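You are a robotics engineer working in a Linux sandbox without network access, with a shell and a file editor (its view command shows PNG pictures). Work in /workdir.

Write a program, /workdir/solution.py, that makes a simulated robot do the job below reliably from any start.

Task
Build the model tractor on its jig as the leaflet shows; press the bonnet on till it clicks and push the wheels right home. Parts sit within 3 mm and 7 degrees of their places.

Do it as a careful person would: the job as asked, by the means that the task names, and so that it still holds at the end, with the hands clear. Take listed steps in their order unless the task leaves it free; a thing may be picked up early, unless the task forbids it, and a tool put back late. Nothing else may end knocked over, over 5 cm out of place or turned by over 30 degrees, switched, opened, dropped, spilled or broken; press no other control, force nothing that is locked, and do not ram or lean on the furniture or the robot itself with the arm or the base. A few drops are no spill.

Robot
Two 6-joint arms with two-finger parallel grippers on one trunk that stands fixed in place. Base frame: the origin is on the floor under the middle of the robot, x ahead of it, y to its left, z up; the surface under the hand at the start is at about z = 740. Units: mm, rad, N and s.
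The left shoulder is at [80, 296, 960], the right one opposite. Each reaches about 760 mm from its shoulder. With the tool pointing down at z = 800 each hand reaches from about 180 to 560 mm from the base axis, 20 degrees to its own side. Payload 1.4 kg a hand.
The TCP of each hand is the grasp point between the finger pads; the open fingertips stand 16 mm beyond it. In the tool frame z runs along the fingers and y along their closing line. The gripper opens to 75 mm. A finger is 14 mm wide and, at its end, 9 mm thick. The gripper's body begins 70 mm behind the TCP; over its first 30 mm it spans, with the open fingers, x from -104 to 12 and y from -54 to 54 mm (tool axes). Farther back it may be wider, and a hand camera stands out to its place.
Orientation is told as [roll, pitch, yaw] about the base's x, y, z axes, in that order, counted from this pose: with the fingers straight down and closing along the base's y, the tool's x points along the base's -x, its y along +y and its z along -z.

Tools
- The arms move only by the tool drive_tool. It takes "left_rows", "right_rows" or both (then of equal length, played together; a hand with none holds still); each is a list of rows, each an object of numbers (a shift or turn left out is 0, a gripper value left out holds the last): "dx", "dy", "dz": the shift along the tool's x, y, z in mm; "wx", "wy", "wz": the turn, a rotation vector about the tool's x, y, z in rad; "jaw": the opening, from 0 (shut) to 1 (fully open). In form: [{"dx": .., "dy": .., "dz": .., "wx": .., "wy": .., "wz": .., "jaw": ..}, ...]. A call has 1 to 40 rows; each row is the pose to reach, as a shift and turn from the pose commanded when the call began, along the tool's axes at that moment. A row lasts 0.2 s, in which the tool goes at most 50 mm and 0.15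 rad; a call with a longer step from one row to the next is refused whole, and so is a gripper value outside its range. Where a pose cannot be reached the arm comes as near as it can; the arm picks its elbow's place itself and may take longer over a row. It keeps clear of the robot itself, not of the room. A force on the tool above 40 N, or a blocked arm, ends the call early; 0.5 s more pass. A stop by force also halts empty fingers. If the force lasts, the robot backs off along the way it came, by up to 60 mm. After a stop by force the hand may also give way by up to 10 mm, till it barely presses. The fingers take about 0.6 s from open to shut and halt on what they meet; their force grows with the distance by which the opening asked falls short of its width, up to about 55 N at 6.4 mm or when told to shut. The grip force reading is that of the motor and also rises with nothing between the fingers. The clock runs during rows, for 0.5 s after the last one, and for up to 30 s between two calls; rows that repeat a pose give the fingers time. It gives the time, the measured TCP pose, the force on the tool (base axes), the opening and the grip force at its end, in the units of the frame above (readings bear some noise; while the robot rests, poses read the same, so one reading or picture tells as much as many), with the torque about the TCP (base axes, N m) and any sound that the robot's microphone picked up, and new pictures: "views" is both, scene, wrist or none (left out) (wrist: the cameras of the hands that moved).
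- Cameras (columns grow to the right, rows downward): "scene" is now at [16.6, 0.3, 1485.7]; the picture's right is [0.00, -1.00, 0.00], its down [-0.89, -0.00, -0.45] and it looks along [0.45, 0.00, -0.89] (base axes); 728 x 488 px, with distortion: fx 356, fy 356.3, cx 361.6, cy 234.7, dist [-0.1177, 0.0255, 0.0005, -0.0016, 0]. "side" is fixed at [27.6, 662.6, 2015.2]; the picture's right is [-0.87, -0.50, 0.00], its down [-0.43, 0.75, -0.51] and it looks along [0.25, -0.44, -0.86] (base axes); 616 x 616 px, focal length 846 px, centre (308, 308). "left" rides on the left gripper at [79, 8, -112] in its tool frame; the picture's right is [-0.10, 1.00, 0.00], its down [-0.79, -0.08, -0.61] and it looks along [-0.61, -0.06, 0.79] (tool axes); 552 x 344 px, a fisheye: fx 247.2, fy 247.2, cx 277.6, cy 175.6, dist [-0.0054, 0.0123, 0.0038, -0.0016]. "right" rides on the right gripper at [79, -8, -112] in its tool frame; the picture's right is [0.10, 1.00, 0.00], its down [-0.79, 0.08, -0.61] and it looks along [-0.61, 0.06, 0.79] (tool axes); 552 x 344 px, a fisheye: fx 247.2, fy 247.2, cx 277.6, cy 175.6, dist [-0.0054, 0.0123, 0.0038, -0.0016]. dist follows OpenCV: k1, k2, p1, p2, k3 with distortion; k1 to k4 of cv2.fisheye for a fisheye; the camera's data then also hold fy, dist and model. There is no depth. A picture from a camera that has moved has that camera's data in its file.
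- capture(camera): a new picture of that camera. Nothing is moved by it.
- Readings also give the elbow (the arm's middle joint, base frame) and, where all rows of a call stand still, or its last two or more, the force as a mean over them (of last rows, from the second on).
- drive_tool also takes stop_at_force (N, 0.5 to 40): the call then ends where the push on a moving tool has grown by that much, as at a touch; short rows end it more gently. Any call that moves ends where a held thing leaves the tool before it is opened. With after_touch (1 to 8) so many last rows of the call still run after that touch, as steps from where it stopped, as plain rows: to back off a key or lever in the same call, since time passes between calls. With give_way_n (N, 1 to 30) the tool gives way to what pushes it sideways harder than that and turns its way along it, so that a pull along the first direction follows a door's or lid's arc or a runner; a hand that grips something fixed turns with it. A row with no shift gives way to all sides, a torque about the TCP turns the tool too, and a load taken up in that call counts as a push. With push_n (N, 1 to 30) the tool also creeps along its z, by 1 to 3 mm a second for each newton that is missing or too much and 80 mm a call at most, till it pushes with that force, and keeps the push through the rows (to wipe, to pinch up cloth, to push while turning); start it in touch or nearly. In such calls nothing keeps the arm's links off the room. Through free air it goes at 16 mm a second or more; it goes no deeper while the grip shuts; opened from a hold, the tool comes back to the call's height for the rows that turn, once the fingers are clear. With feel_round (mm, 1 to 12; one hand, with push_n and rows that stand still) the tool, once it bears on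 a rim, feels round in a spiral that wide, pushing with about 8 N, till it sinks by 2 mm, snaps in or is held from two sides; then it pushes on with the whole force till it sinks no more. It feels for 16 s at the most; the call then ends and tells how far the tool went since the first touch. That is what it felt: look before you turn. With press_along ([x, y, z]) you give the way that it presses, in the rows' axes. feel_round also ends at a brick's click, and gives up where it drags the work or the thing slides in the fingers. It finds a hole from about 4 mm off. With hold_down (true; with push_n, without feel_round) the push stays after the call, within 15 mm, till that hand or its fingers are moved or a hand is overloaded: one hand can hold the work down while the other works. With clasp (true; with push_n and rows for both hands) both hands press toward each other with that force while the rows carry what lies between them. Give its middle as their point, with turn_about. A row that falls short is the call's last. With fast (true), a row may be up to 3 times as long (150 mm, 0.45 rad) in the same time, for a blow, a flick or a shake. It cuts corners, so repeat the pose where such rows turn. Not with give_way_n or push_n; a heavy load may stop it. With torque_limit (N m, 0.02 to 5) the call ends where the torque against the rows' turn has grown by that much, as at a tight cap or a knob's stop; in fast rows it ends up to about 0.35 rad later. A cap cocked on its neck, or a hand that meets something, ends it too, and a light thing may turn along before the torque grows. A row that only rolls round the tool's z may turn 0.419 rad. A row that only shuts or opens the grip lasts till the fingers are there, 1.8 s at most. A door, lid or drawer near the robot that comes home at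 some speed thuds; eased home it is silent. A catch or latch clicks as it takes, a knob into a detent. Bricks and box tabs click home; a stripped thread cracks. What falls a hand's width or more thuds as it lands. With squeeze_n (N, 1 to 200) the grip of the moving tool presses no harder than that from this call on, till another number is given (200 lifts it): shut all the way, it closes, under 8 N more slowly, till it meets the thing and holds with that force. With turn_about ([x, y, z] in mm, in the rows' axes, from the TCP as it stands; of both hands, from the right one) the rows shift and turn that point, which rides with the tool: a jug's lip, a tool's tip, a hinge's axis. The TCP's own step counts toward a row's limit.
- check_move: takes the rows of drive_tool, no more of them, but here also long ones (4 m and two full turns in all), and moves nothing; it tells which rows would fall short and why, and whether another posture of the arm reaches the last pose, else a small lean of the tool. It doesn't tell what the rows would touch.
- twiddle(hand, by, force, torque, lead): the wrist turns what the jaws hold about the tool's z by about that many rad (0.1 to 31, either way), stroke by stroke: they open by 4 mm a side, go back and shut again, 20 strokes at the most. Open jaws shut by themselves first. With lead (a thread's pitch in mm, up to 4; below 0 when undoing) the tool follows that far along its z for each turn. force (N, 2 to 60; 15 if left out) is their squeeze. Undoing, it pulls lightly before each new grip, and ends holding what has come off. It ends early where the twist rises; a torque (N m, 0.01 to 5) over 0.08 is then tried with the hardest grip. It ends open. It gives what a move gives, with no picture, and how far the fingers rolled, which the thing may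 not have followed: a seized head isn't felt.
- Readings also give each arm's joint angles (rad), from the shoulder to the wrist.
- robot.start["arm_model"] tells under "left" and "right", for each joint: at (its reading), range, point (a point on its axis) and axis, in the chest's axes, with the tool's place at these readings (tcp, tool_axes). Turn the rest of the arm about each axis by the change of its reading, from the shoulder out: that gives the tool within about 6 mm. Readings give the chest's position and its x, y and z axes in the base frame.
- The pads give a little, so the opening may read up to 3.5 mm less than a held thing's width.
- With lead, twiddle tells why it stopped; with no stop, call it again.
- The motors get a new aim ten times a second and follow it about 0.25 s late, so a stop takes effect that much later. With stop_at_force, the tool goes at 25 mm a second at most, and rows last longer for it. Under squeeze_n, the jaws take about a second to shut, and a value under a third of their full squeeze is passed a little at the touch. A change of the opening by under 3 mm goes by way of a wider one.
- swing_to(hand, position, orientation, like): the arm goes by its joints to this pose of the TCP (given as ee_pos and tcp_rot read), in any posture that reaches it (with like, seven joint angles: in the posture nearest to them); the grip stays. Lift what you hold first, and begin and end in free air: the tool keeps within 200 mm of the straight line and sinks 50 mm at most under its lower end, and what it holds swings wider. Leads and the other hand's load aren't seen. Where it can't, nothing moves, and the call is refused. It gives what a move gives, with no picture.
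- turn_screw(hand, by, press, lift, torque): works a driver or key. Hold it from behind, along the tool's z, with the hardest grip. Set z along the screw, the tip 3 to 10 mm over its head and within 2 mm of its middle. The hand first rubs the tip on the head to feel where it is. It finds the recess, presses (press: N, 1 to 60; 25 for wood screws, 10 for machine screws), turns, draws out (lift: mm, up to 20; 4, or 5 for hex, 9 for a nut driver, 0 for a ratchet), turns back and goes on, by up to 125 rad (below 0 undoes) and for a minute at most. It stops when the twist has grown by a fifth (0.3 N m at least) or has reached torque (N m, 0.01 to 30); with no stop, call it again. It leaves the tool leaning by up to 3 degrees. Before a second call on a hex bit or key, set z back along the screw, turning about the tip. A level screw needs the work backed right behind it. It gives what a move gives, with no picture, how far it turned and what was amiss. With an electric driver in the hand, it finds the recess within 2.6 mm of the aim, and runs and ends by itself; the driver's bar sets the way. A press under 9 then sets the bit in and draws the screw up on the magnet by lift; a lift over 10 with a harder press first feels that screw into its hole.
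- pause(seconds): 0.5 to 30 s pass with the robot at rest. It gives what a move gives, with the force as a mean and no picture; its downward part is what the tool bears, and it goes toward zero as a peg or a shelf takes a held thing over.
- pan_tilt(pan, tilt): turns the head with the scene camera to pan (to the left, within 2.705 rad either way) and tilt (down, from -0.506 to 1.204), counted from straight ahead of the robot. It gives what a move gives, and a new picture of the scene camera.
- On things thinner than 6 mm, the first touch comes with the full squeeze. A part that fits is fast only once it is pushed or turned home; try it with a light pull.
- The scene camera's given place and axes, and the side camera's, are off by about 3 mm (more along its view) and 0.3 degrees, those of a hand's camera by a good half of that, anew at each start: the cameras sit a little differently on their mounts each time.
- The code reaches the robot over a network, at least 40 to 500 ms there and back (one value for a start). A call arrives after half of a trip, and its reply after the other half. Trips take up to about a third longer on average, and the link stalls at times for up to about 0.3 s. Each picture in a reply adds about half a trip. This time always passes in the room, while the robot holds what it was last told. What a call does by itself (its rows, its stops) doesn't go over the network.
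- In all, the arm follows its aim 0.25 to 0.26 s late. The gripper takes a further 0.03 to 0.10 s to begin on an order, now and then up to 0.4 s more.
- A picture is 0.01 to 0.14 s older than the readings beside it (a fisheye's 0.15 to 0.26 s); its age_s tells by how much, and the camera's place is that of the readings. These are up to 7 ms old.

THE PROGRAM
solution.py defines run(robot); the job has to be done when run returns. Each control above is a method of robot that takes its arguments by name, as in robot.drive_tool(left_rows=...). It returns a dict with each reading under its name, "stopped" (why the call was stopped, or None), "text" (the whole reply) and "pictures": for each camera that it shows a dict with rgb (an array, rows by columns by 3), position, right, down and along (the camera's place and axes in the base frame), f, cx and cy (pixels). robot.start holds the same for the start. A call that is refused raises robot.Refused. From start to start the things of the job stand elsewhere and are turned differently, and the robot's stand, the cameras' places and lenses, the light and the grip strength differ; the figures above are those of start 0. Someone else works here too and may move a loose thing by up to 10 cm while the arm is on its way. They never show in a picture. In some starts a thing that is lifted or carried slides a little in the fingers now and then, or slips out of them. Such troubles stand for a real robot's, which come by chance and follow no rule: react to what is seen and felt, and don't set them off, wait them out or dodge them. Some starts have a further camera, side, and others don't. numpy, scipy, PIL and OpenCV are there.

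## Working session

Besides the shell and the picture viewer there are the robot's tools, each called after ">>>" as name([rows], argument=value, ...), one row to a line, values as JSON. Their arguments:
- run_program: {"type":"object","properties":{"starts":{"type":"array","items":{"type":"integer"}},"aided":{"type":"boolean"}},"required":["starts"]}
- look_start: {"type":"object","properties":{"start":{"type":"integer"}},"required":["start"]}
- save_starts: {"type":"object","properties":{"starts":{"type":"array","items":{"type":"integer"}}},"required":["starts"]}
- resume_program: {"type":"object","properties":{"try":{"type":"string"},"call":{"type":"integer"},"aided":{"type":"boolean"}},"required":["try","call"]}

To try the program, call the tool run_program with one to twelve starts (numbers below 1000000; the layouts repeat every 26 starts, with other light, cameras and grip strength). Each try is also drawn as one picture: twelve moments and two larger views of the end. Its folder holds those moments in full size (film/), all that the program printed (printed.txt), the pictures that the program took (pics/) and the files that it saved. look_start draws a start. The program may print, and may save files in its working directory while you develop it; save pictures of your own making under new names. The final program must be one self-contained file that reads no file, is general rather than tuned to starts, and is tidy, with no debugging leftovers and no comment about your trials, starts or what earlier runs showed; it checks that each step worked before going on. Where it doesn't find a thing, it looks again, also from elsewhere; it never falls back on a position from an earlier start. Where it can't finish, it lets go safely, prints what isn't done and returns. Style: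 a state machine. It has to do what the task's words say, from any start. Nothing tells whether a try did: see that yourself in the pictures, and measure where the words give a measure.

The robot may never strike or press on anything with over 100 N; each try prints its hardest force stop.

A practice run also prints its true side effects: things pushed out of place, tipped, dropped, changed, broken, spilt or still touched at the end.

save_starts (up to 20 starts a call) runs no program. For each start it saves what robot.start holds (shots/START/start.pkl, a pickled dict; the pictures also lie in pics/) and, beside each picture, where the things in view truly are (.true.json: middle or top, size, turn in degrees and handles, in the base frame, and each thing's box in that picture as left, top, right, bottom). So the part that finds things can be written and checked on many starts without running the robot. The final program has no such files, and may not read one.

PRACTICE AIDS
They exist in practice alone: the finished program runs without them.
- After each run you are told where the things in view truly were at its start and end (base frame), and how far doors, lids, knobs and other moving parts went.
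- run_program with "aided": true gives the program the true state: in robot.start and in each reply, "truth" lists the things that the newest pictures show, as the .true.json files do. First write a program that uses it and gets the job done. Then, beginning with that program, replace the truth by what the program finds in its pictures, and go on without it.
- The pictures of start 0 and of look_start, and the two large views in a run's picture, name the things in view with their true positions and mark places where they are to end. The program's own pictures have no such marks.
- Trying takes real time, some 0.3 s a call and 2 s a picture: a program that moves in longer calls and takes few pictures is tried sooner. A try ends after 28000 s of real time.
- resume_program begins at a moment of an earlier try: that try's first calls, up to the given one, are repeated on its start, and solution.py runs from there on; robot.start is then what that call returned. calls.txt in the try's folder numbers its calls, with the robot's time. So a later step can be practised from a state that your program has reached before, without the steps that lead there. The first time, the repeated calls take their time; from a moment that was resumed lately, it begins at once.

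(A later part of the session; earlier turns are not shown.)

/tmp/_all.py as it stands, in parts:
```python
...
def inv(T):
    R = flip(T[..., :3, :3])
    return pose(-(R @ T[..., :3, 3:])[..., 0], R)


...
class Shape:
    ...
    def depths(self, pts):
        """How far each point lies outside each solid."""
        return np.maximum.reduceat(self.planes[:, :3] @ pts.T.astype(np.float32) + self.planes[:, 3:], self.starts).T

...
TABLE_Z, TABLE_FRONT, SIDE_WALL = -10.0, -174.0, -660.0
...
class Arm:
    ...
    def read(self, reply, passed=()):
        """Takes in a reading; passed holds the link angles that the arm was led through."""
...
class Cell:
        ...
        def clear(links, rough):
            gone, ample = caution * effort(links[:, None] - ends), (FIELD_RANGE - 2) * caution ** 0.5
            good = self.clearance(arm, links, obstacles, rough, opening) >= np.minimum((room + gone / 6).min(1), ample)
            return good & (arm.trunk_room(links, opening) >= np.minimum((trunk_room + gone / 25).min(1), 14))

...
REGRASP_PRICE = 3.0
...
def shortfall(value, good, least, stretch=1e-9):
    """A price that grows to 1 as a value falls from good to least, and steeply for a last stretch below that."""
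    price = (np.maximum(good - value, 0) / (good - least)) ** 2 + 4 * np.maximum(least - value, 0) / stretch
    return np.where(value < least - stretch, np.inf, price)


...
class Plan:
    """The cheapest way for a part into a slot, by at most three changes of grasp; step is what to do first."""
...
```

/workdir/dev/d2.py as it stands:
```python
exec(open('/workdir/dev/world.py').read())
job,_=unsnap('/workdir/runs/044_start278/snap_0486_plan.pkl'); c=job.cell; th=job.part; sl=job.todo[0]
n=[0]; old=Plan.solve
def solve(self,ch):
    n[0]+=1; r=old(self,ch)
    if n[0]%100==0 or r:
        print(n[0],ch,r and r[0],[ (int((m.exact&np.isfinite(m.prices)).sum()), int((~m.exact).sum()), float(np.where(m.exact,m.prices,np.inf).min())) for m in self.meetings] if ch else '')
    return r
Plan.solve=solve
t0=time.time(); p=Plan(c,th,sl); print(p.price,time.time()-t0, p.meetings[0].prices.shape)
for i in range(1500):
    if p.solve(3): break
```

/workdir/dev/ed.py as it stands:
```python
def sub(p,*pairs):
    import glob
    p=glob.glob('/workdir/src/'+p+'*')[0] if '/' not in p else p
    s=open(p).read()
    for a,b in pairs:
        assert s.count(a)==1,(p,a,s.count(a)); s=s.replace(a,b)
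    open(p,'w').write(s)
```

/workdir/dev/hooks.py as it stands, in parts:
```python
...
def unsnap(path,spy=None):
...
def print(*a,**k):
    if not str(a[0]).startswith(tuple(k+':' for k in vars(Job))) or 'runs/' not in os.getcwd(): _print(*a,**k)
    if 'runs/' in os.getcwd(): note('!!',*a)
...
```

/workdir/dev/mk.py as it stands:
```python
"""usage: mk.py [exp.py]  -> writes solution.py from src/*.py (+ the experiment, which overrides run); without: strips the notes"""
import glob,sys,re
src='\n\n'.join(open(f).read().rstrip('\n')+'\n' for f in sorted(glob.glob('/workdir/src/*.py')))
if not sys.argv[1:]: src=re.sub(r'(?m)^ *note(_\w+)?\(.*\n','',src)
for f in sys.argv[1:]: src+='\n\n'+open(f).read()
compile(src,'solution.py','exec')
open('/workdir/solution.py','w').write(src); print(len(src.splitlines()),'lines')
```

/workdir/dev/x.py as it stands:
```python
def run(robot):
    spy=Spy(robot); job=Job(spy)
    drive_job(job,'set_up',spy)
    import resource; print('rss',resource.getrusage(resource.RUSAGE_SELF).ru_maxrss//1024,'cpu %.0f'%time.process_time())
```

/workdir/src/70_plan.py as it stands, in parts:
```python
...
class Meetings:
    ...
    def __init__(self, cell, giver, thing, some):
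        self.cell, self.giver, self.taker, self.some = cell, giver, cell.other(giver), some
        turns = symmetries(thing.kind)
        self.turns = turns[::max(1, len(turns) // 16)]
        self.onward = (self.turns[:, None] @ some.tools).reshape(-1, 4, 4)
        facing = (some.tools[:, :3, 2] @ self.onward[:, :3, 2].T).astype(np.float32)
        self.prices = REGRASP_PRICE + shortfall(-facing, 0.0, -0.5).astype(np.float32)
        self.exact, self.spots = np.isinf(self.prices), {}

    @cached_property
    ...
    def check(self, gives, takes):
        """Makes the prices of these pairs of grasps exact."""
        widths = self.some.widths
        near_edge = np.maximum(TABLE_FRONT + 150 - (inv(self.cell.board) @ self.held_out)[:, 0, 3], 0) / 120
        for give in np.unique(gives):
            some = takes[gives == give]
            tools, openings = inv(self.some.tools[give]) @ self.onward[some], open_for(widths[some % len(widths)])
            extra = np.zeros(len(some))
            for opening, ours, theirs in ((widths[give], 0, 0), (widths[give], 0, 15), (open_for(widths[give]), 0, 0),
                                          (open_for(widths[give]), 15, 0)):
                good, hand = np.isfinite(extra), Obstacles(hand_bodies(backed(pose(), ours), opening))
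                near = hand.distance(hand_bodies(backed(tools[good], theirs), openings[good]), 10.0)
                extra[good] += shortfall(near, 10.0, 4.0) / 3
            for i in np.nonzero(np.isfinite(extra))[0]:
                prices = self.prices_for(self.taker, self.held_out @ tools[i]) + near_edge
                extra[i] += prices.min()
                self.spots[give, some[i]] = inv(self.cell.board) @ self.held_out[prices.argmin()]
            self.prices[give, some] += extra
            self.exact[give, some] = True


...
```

```bash
cd /workdir && python3 - <<'EOF'
exec(open('/workdir/dev/ed.py').read())
sub('70_',("""        self.prices = REGRASP_PRICE + shortfall(-facing, 0.0, -0.5).astype(np.float32)
        self.exact, self.spots = np.isinf(self.prices), {}
""","""        self.least = REGRASP_PRICE + shortfall(-facing, 0.0, -0.5).astype(np.float32)
        self.prices, self.exact, self.spots, self.checks = self.least.copy(), np.isinf(self.least), {}, 0
"""),
('''        """Makes the prices of these pairs of grasps exact."""
''','''        """Makes the prices of these pairs of grasps exact. Ever less is hoped of the rest, so that a search ends."""
'''),
("""        near_edge = np.maximum(TABLE_FRONT + 150 - (inv(self.cell.board) @ self.held_out)[:, 0, 3], 0) / 120
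""","""        depths = np.minimum((inv(self.cell.board) @ self.held_out)[:, 0, 3] - TABLE_FRONT, 150)
        near_edge = (depths.max() - depths) / 120
"""),
("""            self.prices[give, some] += extra
            self.exact[give, some] = True
""","""            self.prices[give, some] = self.least[give, some] + extra
            self.exact[give, some] = True
        self.checks += 1
        self.prices[~self.exact] += self.checks / 5000
"""))
EOF
sed -i 's/^for i in range(1500):/for i in range(0):/' dev/d2.py; OMP_NUM_THREADS=1 timeout 500 python3 -u dev/d2.py | cat; grep -A32 'choose front wheel, right' runs/038_start200/log.txt | cut -c1-140
```

```text
1 0 inf 
20 2 inf [(0, 1402112, inf), (0, 1399088, inf)]
100 3 None [(356, 1399762, 3.1038527488708496), (224, 1394288, 3.249866485595703)]
  plan 11.5 take/right hand_over/right hand_over/left hand_over/right insert/left
136 3 11.458410024679605 [(433, 1399312, 3.1038527488708496), (240, 1392988, 3.249866485595703)]
11.458410024679605 5.942955732345581 (340, 5440)
[645] choose front wheel, right
  board [-0.2  0.2] 0.00
  plan 10.6 take/right hand_over/right hand_over/left hand_over/right insert/left
  plan 11.0 take/right hand_over/right hand_over/left hand_over/right insert/left
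    (choose: cpu 29 real 71)
[654] examine front wheel, right
  identify front wheel front wheel q0.63 e0.64 (135.1 -134.9 23.5|90.0 -0.3 -0.5)
  plan 10.6 take/right hand_over/right hand_over/left hand_over/right insert/left
[662] take front wheel, right
  refit (-0.1 -0.1 0.0|0.0 0.6 -0.2) 0.50 173 pics/716_right.png
  reach [-0.4 -0.1 -4. ] [-0.2  0.2 -0.1]
  reach [-0.6 -0.3 -0.8] [ 0.  -0.2  0.1]
  width 46.7 of 47.0 (-0.8 0.0 -0.2|0.1 0.2 -0.2)
  grip (-0.0 0.0 0.1|0.0 0.4 -0.0) [51.3 51.6 12.9 51.3] 177 pics/724_right.png
  finds (-0.2 0.0 0.1|0.0 0.4 -0.0) 0.52 > 0.52 176 1
  plan 10.6 hand_over/right hand_over/left hand_over/right insert/left
[673] hand_over front wheel, right
  grip (-0.2 -0.1 0.1|-0.0 -0.4 -0.0) [37.1 38.1 10.9 37. ] 177 pics/727_right.png
  finds (-0.3 -0.1 0.0|0.0 2.4 0.0) 0.38 > 0.38 155 1
  refit (0.5 1.2 2.8|-0.0 -0.5 -0.1) 0.62 42 pics/730_left.png
  reach [-0.3  1.8  0.7] [0.1 0.5 0.2]
  width 12.3 of 11.9 (0.3 -0.1 2.3|-0.0 0.0 0.4)
  grip (0.3 -0.2 -1.1|0.1 -0.3 0.2) [67.2 65.5 57.5 67.2] 78 pics/737_left.png
  plan 7.4 hand_over/left hand_over/right insert/left
[686] hand_over front wheel, right
  grip (0.1 -0.5 0.3|-0.1 0.3 -0.2) [55.3 34.7 28.6 55.6] 78 pics/745_left.png
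  refit (-1.9 1.1 -0.1|0.0 0.3 -0.4) 0.70 57 pics/748_right.png
  reach [ 0.5 -0.5 -1.1] [-0.1 -0.5  0.2]
  width 12.4 of 11.9 (1.4 0.2 -0.3|-0.0 0.1 0.2)
  grip (0.1 0.6 -1.4|-0.0 -0.4 0.4) [56.2 57.5 56.1 56.2] 89 pics/755_right.png
  plan 4.2 hand_over/right insert/left
[703] hand_over front wheel, right
  grip (0.6 1.2 -3.7|0.0 -0.0 -0.3) [35.4 38.3 40.  32.5] 91 pics/760_right.png
```

```bash
cd /workdir && cat > dev/d3.py <<'EOF'
exec(open('/workdir/dev/world.py').read())
n=[0]; old=Plan.solve; msgs=[]
def note(*a): msgs.append(' '.join(map(str,a)))
def solve(self,ch):
    n[0]+=1; return old(self,ch)
Plan.solve=solve
for f in sorted(glob.glob(f'/workdir/runs/{sys.argv[1]}/snap_*_plan.pkl')):
    job,_=unsnap(f); c=job.cell
    if job.clearing or job.part.hand: continue
    n[0]=0; t0=time.time(); msgs.clear(); p=Plan(c,job.part,job.todo[0])
    if n[0]>60 or p.price>9: print(f.split('runs/')[1],job.todo[0].name,n[0],'%.0fs'%(time.time()-t0),msgs[-1:] ,p.price)
EOF
(OMP_NUM_THREADS=1 timeout 1500 python3 -u dev/d3.py '044_start*' > /tmp/d3.txt 2>&1 &) ; grep -n -B16 -A40 'has left the' runs/044_start271/log.txt | cut -c1-170
```

```text
249-  seating front wheel, right [0.7 0.0 -0.1|-0.4 0.6 0.8] 0.78 99 pics/547_right.png
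250-[502] tick_off front wheel, right
251-   truth chassis [370.0, 100.0, 816.0] -89.0 0
252-[502] choose front wheel, left
253-  board [0. 0.] -0.01
254-[507] examine front wheel, left
255-  identify front wheel front wheel q0.66 e0.72 (135.1 -229.9 23.8|90.0 -0.1 0.0)
256-  plan 0.9 take/left insert/left
257-[513] take front wheel, left
258-  refit (0.2 0.2 -0.2|-0.0 -0.4 0.0) 0.75 65 pics/564_left.png
259-  reach [-1.   0.  -1.2] [-0.   0.1  0.1]
260-  width 12.0 of 11.9 (-1.6 2.0 -0.4|-0.1 -0.1 0.1)
261-  grip (-0.1 0.2 -0.5|-0.2 0.1 -0.2) [73.9 72.3 67.9 73.9] 73 pics/570_left.png
262-  plan 0.2 insert/left
263-[524] insert front wheel, left
264-   >> 528 stopped in row 13 (left hand): the held thing left the tool; the commanded pose is now the measured one
265:!! the front wheel has left the left hand
266-!! insert: the left hand was stopped in row 13 (left hand): the held thing left the tool; the commanded pose is now the measured one
267-[528] recover front wheel, left
268-[528] check front wheel, left
269-!! check: no hand can look at the tractor
270-[528] recover front wheel, left
271-[528] check front wheel, left
272-  seating front wheel, left [-0.0 -0.2 -0.0|0.0 -0.2 -1.5] 0.06 310 pics/583_right.png
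273-!! check: the front wheel is not in its slot
274-[536] recover front wheel, left
275-[536] choose front wheel, left
276-  board [ 0. -0.] 0.03
277-holder front wheel -0.58
278-holder front wheel -0.65
279-[541] examine front wheel, left
280-  identify front wheel front wheel q0.60 e0.65 (-159.6 82.3 -3.4|-0.5 90.1 0.4)
281-  plan 6.4 take/right hand_over/right insert/left
282-[547] take front wheel, left
283-  refit (0.1 -0.0 -0.0|0.1 -0.4 0.0) 0.55 188 pics/599_right.png
284-  reach [-1.1 -0.6 -1.6] [-0.3  0.4  0.1]
285-  width 46.3 of 47.0 (-0.6 0.9 -1.5|-0.4 -0.2 0.1)
286-  grip (-0.1 0.0 0.6|-0.0 0.3 0.0) [35.2 34.7 33.4 35.2] 187 pics/605_right.png
287-  finds (1.1 -0.0 1.5|-0.0 1.5 -0.0) 0.35 > 0.36 186 1
288-  plan 5.4 hand_over/right insert/left
289-[558] hand_over front wheel, left
290-  grip (-0.4 -0.1 0.0|-0.0 -0.5 0.0) [55.  55.1 45.  55. ] 185 pics/608_right.png
291-  refit (0.6 0.1 -0.3|-0.0 0.3 0.5) 0.62 58 pics/614_left.png
292-  reach [ 3.8 -0.5  7.4] [-1.2 -0.8  0.6]
293-  reach [-1.7 -1.1  0.2] [ 0.2 -0.  -0.6]
294-  reach [-0.9 -0.1  0.4] [ 0.1  0.1 -0. ]
295-  width 11.9 of 11.9 (0.8 4.3 0.7|-1.0 -0.0 -0.2)
296-  grip (0.8 0.1 0.6|0.2 -0.1 0.2) [50.5 51.  50.2 50.5] 69 pics/625_left.png
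297-  finds (0.8 -5.2 -8.4|0.1 -0.2 0.3) 0.50 > 0.70 75 1
298-  plan 1.1 insert/left
299-[577] insert front wheel, left
300-  leaning 0.44 0.41 (-0.4 0.1 0.3|-0.0 0.6 0.6)
301-  grip (-0.9 -3.3 -0.4|-0.9 0.0 0.2) [73.4 73.7 74.5 73.4] 161 pics/637_right.png
302-[588] enter front wheel, left
303-  leaning 0.39 0.35 (-0.5 0.0 0.6|0.1 0.5 0.5)
304-  hover [-24.0 0.3 -1.8|-0.0 1.0 -0.0] 0.70 0.39 bias [-2.2  0.5 -2.1] [-0.1  0.9 -0.2] (0.1 0.2 0.1|-0.0 0.1 0.5) 2
305-  leaning 0.43 0.40 (-0.5 1.4 2.3|1.7 0.2 0.7)
```

```bash
cd /workdir && grep -n -e '  board' -e 'choose' runs/044_start279/log.txt | cut -c1-80 | paste - - | head -30; grep -n -B8 -A12 'cannot go that way' runs/044_start270/log.txt runs/044_start273/log.txt -h | cut -c1-200
```

```text
2:  board [ 0. -0.] 0.00	11:[34] choose radiator
12:  board [-0.  0.] -0.01	35:[78] choose engine
36:  board [-0. -0.] 0.01	61:[132] choose bonnet
62:  board [-0. -0.] 0.01	85:[176] choose exhaust
86:  board [-0.2 -0. ] 0.01	112:[234] choose seat
113:  board [-0.2 -0. ] 0.01	137:[286] choose steering wheel
138:  board [-0.2  0. ] 0.01	158:[324] choose mudguard, right
159:  board [-0.3  0. ] 0.01	209:[422] choose mudguard, left
210:  board [-0.2  0. ] 0.02	255:[513] choose front wheel, right
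256:  board [-0.1  0. ] 0.02	280:[557] choose front wheel, left
281:  board [-0.1 -0. ] 0.04	333:[643] choose rear wheel, right
334:  board [-6.2 -0.3] 0.58	356:[679] choose rear wheel, left
357:  board [-0.  0.] -0.00	380:[729] choose 
396:[750] choose 	
83-[170] enter bonnet
84-  hover [0.8 0.5 19.3|-0.2 0.1 0.4] 0.72 0.66 bias [0.7 0.6 0.3] [-0.   0.   0.3] (-0.5 0.1 0.1|0.0 0.0 0.0) 2
85-  peck [0.5 0.  0. ] -0.4 [ 0.3 -1.1 -0. ] [0.3 -1.2 13.6|-0.3 -0.1 -0.1] 0.72 0.65 pics/209_right.png
86-  wiggle -5.2 [-0.6 -0.9  0. ] 0.72 0.61 (-0.1 -0.0 -0.0|-0.1 -0.1 0.1)
87-[182] push_home bonnet
88-  leaning 0.46 0.54 (0.3 -3.0 4.4|-4.5 0.1 0.3)
89-  pressed 14 [0.2 3.6 6.0|-0.2 0.0 0.8] 0.72 0.46 [-2.9, 2.1, 6.5] base (0.1 -0.8 -0.1|-0.1 -0.0 0.3) pics/217_right.png
90-  SHORT row 7: the arm would meet the other arm; short by 29.0 mm and 0.087 rad; another posture of the arm reaches th
91:!! push_home: the left arm cannot go that way
92-[187] recover bonnet
93-  grip (-0.4 -1.0 1.0|-0.0 -0.7 0.2) [67.8 68.7 53.1 68.4] 306 pics/225_right.png
94-  board [-0.3  0.2] -0.04
95-  plan 2.5 insert/left
96-[198] insert bonnet
97-  grip (0.6 1.6 -0.7|0.2 0.5 -0.2) [72.2 72.  71.6 71.7] 276 pics/236_right.png
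98-[204] enter bonnet
99-  hover [0.0 -0.4 20.1|-0.1 0.5 0.2] 0.70 0.61 bias [-0.  -0.3  1. ] [-0.1  0.2  0.1] (0.2 -0.2 0.2|-0.0 0.1 0.2) 2
100-  peck [0.5 0.  0. ] -2.5 [ 0.4 -1.4 -0. ] [0.4 -1.4 11.5|-0.2 -0.4 -0.2] 0.72 0.61 pics/245_right.png
101-[212] push_home bonnet
102-  leaning 0.32 0.53 (0.4 -2.8 5.4|-4.9 0.2 0.3)
103-  pressed 14 [-0.3 -0.7 4.5|5.3 -0.5 0.6] 0.72 0.53 [2.3, -0.8, 7.1] base (0.4 -2.8 5.4|-4.9 0.2 0.3) pics/249_right.png
--
21-  grip (-0.3 -2.9 -1.0|-2.6 -0.0 0.0) [73.9 74.9 58.1 73.9] 132 pics/069_left.png
22-  plan 0.0 insert/left
23-[55] insert radiator
24-   >> 59 right hand out of reach, approached as far as the arm can: row 24 (row 24: the arm would meet the other arm; short by 12.0 mm and 0.035 rad)
25-  grip (-0.1 -0.1 -0.1|1.8 -0.1 -0.0) [74.  74.8 62.7 73.1] 133 pics/076_left.png
26-[60] enter radiator
27-  hover [3.9 0.9 16.6|0.3 -0.9 0.5] 0.67 0.68 bias [3.3 0.7 5.8] [ 0.1 -0.9  0.5] (0.1 -0.1 0.1|0.0 0.0 -0.0) 1
28-  SHORT row 8: the arm would meet the other arm; short by 5.0 mm and 0.0 rad; no clear posture reaches the last pose f
29:!! enter: the left arm cannot go that way
30-[65] recover radiator
31-  grip (1.1 3.4 1.7|-0.5 0.2 0.0) [69.1 69.3 55.5 69.1] 233 pics/090_right.png
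32-  board [-0.  0.] -0.02
33-  plan 2.5 insert/left
34-[80] insert radiator
35-  SHORT row 24: the arm would meet the other arm; short by 23.0 mm and 0.052 rad; another posture of the arm reaches t
36-  SHORT row 24: the arm would meet the other arm; short by 15.0 mm and 0.035 rad; another posture of the arm reaches t
37-  grip (-0.9 -0.8 0.6|-0.0 0.1 0.1) [70.5 70.3 60.3 70.1] 213 pics/110_right.png
38-[88] enter radiator
39-  hover [1.6 0.7 12.5|0.0 -0.0 0.2] 0.66 0.65 bias [1.5 0.8 1.7] [-0.1 -0.1  0.3] (0.2 0.2 0.2|0.1 0.0 -0.0) 2
40-  peck [0. 0. 0.] -2.6 [-0.1 -0.4 -0. ] [-0.1 -0.4 3.2|0.0 -0.2 0.1] 0.69 0.63 pics/118_right.png
41-[96] push_home radiator
```

```bash
cd /workdir && sed -n 280,334p runs/044_start279/log.txt | cut -c1-190; sed -n 103,116p runs/044_start270/log.txt | cut -c1-190;  grep -B12 -A14 'chassis is not where' runs/044_start275/log.txt | cut -c1-190
```

```text
[557] choose front wheel, left
  board [-0.1 -0. ] 0.04
  plan 3.6 take/right hand_over/right insert/left
[562] take front wheel, left
  refit (-0.1 0.1 0.0|-0.0 -0.5 -0.2) 0.70 83 pics/613_right.png
  reach [-0.2  1.   0.5] [0.  0.  0.1]
  width 12.2 of 11.9 (1.2 0.1 0.4|0.0 0.0 0.1)
  grip (-0.1 -0.9 -0.2|0.1 0.1 -0.1) [62.7 62.2 60.8 62.7] 61 pics/619_right.png
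  plan 3.5 hand_over/right insert/left
[571] hand_over front wheel, left
  grip (0.1 0.1 0.2|0.1 -0.1 0.1) [72.  71.7 50.  72.2] 59 pics/622_right.png
  refit (0.2 -3.5 1.5|-0.0 -0.3 0.5) 0.70 128 pics/625_left.png
  reach [3.3 1.  2.6] [ 0.2 -0.6  0.3]
  reach [-0.3 -0.9 -1. ] [-0.2  0.1  0. ]
  width 46.7 of 47.0 (0.2 -0.9 -0.3|-0.0 -0.1 0.3)
  grip (-0.5 -0.8 -1.0|0.0 -0.5 0.5) [64.5 64.9 63.2 64.5] 166 pics/634_left.png
  plan 0.2 insert/left
[586] insert front wheel, left
  grip (0.5 -0.4 -0.4|-0.0 4.4 -4.6) [43.  41.9 24.2 41.6] 200 pics/643_right.png
  finds (-0.7 -0.3 -0.2|0.0 1.8 -1.7) 0.43 > 0.46 182 2
[594] enter front wheel, left
  hover [-22.0 -0.3 -0.1|0.1 0.2 -0.2] 0.51 0.52 bias [-0.   0.1 -0.2] [ 0.1  0.2 -0.1] (0.3 0.1 -0.1|-0.0 -0.0 0.2) 2
  leaning 0.49 0.47 (1.7 0.0 0.3|0.1 -1.4 -0.1)
  peck [0. 0. 0.] 1.2 [ 0.  -0.4 -3.2] [-17.6 -0.3 -3.1|0.4 0.8 -0.3] 0.48 0.49 pics/651_right.png
  leaning 0.51 0.48 (0.9 -0.0 0.5|-0.0 -1.2 -0.5)
  peck [0. 0. 0.] -2.6 [-0.  -0.2  1.1] [-13.8 -0.1 1.2|0.2 0.2 0.0] 0.51 0.51 pics/655_right.png
[606] push_home front wheel, left
  leaning 0.50 0.49 (1.8 -0.1 0.8|-0.1 -2.2 -0.6)
  pressed 3 [-8.3 -0.2 0.1|1.0 1.0 -0.7] 0.53 0.50 [-5.9, 2.3, 5.9] base (-0.2 0.2 -0.1|0.0 -0.2 -0.5) pics/659_right.png
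  leaning 0.49 0.48 (1.4 -0.2 0.7|-0.1 -1.6 -0.6)
  pressed 4 [-7.8 -0.2 0.4|0.8 0.9 -0.4] 0.54 0.49 [-6.9, 2.7, 5.3] base (-0.3 0.1 0.0|-0.0 -0.1 -0.5) pics/663_right.png
  leaning 0.50 0.48 (1.1 -0.3 0.6|-0.1 -1.4 -0.5)
  pressed 4 [-7.3 -0.1 0.4|0.7 0.8 -0.3] 0.55 0.50 [-7.5, 2.4, 5.8] base (-0.2 -0.0 0.0|-0.0 -0.1 -0.5) pics/667_right.png
[618] release front wheel, left
  leaves 26.0 0.0 [ 6.3 11.1 12.3 12.6 13.7 15.2 15.6 15.6]
  leaning 0.51 0.47 (0.7 -0.3 0.5|0.1 -0.9 -0.5)
  seating front wheel, left [-6.5 -0.0 -0.2|-0.1 0.4 -0.0] 0.68 252 pics/673_right.png
[624] check front wheel, left
  seating front wheel, left [-3.7 1.3 -2.1|0.5 0.5 -0.2] 0.64 184 pics/677_left.png
[627] grip_again front wheel, left
!! the front wheel is not right home
  refit (0.3 -0.8 -1.0|0.0 0.5 -0.1) 0.58 163 pics/682_left.png
  reach [ 0.6 -0.2 -0.3] [-0.3  0.   0.3]
  width 46.8 of 47.0 (-1.2 -0.3 -0.3|-0.0 -0.3 0.3)
[635] push_home front wheel, left
  grip (0.3 0.0 -0.1|0.0 0.6 0.0) [49.1 49.7 13.5 48.8] 158 pics/688_left.png
  finds (0.0 -0.0 -0.1|-0.0 1.0 0.0) 0.50 > 0.51 162 1
  pressed 3 [-0.3 0.3 0.8|0.2 0.4 0.7] 0.50 0.55 [-0.3, -2.3, 2.5] base (0.1 0.4 0.2|-0.1 0.2 -0.0) pics/688_left.png
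[638] release front wheel, left
  leaves 26.0 0.0 [ 5.3 10.2 12.5 12.5 14.2 16.8 20.5 21.1]
  seating front wheel, left [-0.4 0.4 -0.4|0.3 0.9 -0.4] 0.56 159 pics/693_left.png
[643] tick_off front wheel, left
   truth chassis [426.0, -49.0, 816.0] -91.0 0
[643] choose rear wheel, right
  board [-6.2 -0.3] 0.58
  pressed 14 [-0.3 -0.7 4.5|5.3 -0.5 0.6] 0.72 0.53 [2.3, -0.8, 7.1] base (0.4 -2.8 5.4|-4.9 0.2 0.3) pics/249_right.png
   >> 218 heard: snap
  pressed 22 [-0.1 0.4 -0.1|0.1 0.3 -0.0] 0.71 0.59 [-5.2, 2.3, 1.1] base (0.4 0.3 0.4|-0.1 0.1 -0.0) pics/253_right.png
[220] release bonnet
  leaves 26.0 0.0 [12.5 12.5 12.5 12.6 13.7 16.5 19.7 22. ]
  seating bonnet [-0.0 0.3 -0.1|0.2 0.4 0.4] 0.74 306 pics/259_right.png
[226] tick_off bonnet
   truth chassis [471.0, -50.0, 816.0] -90.0 0
[226] choose exhaust
  board [-0.3  0.2] -0.04
[231] examine exhaust
  identify exhaust exhaust q0.45 e0.69 (55.2 159.9 0.0|0.0 -0.1 1.0)
  identify seat seat q0.89 e0.73 (24.4 232.7 0.1|-0.2 -0.3 -17.4)
  plan 0.0 take/left insert/left
  plan 0.0 insert/left
[54] insert radiator
  SHORT row 27: the arm would meet the other arm; short by 20.0 mm and 0.017 rad; another posture of the arm reaches t
  grip (0.1 3.0 1.3|4.0 0.0 -0.1) [69.9 69.9 59.2 70. ] 218 pics/077_right.png
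[61] enter radiator
  hover [0.7 -1.1 11.7|1.0 -1.0 0.0] 0.64 0.62 bias [ 0.1 -1.4  0.9] [ 0.2 -0.9 -0.1] (0.0 0.1 0.2|0.0 0.0 -0.1) 2
  peck [0. 0. 0.] -1.8 [-0.   0.7 -0. ] [-0.0 0.7 4.0|-0.1 0.3 0.2] 0.65 0.62 pics/086_right.png
  leaning 0.37 0.55 (0.4 -2.7 4.7|-4.4 0.3 -0.1)
  wiggle -4.7 [ 0.   0.2 -0. ] 0.60 0.55 (0.4 -2.7 4.7|-4.4 0.3 -0.1)
[73] push_home radiator
  pressed 5 [-0.1 0.7 1.1|1.9 -0.8 -0.6] 0.64 0.62 [1.8, 0.2, -2.2] base (0.3 -0.3 0.2|-0.0 -0.0 -0.4) pics/095_right.png
  leaning 0.24 0.31 (0.1 -3.5 3.6|-4.7 0.3 0.3)
!! push_home: the chassis is not where it was
[81] recover radiator
  grip (-0.6 1.0 -1.3|-2.0 -0.1 0.2) [60.6 60.6 60.3 60.3] 222 pics/107_right.png
  board [0.3 0. ] -0.02
  plan 2.4 insert/left
[92] insert radiator
  SHORT row 27: the arm would meet the other arm; short by 20.0 mm and 0.087 rad; another posture of the arm reaches t
  grip (0.6 -1.9 1.0|-3.3 0.2 0.1) [69.1 68.9 58.1 68.1] 235 pics/122_right.png
[99] enter radiator
  hover [1.8 -0.8 13.2|-0.1 -0.4 -0.3] 0.67 0.63 bias [ 1.3 -0.8  2.2] [-0.1 -0.5 -0.4] (0.1 0.5 0.2|0.1 -0.0 0.3) 2
  peck [0. 0. 0.] -3.9 [-0.6 -0.2  0. ] [-0.6 -0.2 1.9|0.4 0.2 0.1] 0.66 0.64 pics/131_right.png
[107] push_home radiator
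  leaning 0.38 0.45 (-0.2 -3.5 3.9|-4.4 -0.1 0.1)
  pressed 5 [-0.5 1.2 -1.4|0.1 0.2 0.1] 0.64 0.38 [-0.3, 0.1, 2.5] base (0.0 -0.3 -0.3|-0.2 0.0 0.2) pics/136_right.png
[111] release radiator
```

```bash
cd /workdir && sleep 120; cat /tmp/d3.txt; pgrep -f d3.py; python3 dev/mk.py && python3 dev/lint.py; python3 dev/mk.py dev/hooks.py dev/x.py; df -h /workdir | tail -1
```

```text
044_start270/snap_0385_plan.pkl mudguard, right 28 2s ['  plan 10.0 take/right put_down/right hand_over/left insert/right'] 10.014094692876945
044_start272/snap_0434_plan.pkl mudguard, left 17 1s ['  plan 10.0 take/right put_down/right hand_over/left insert/right'] 10.011434308428033
18217
18220
3025 lines
unused def run 3022
long lines []
3153 lines
/dev/vda        252G   14G   68G  17% /
```

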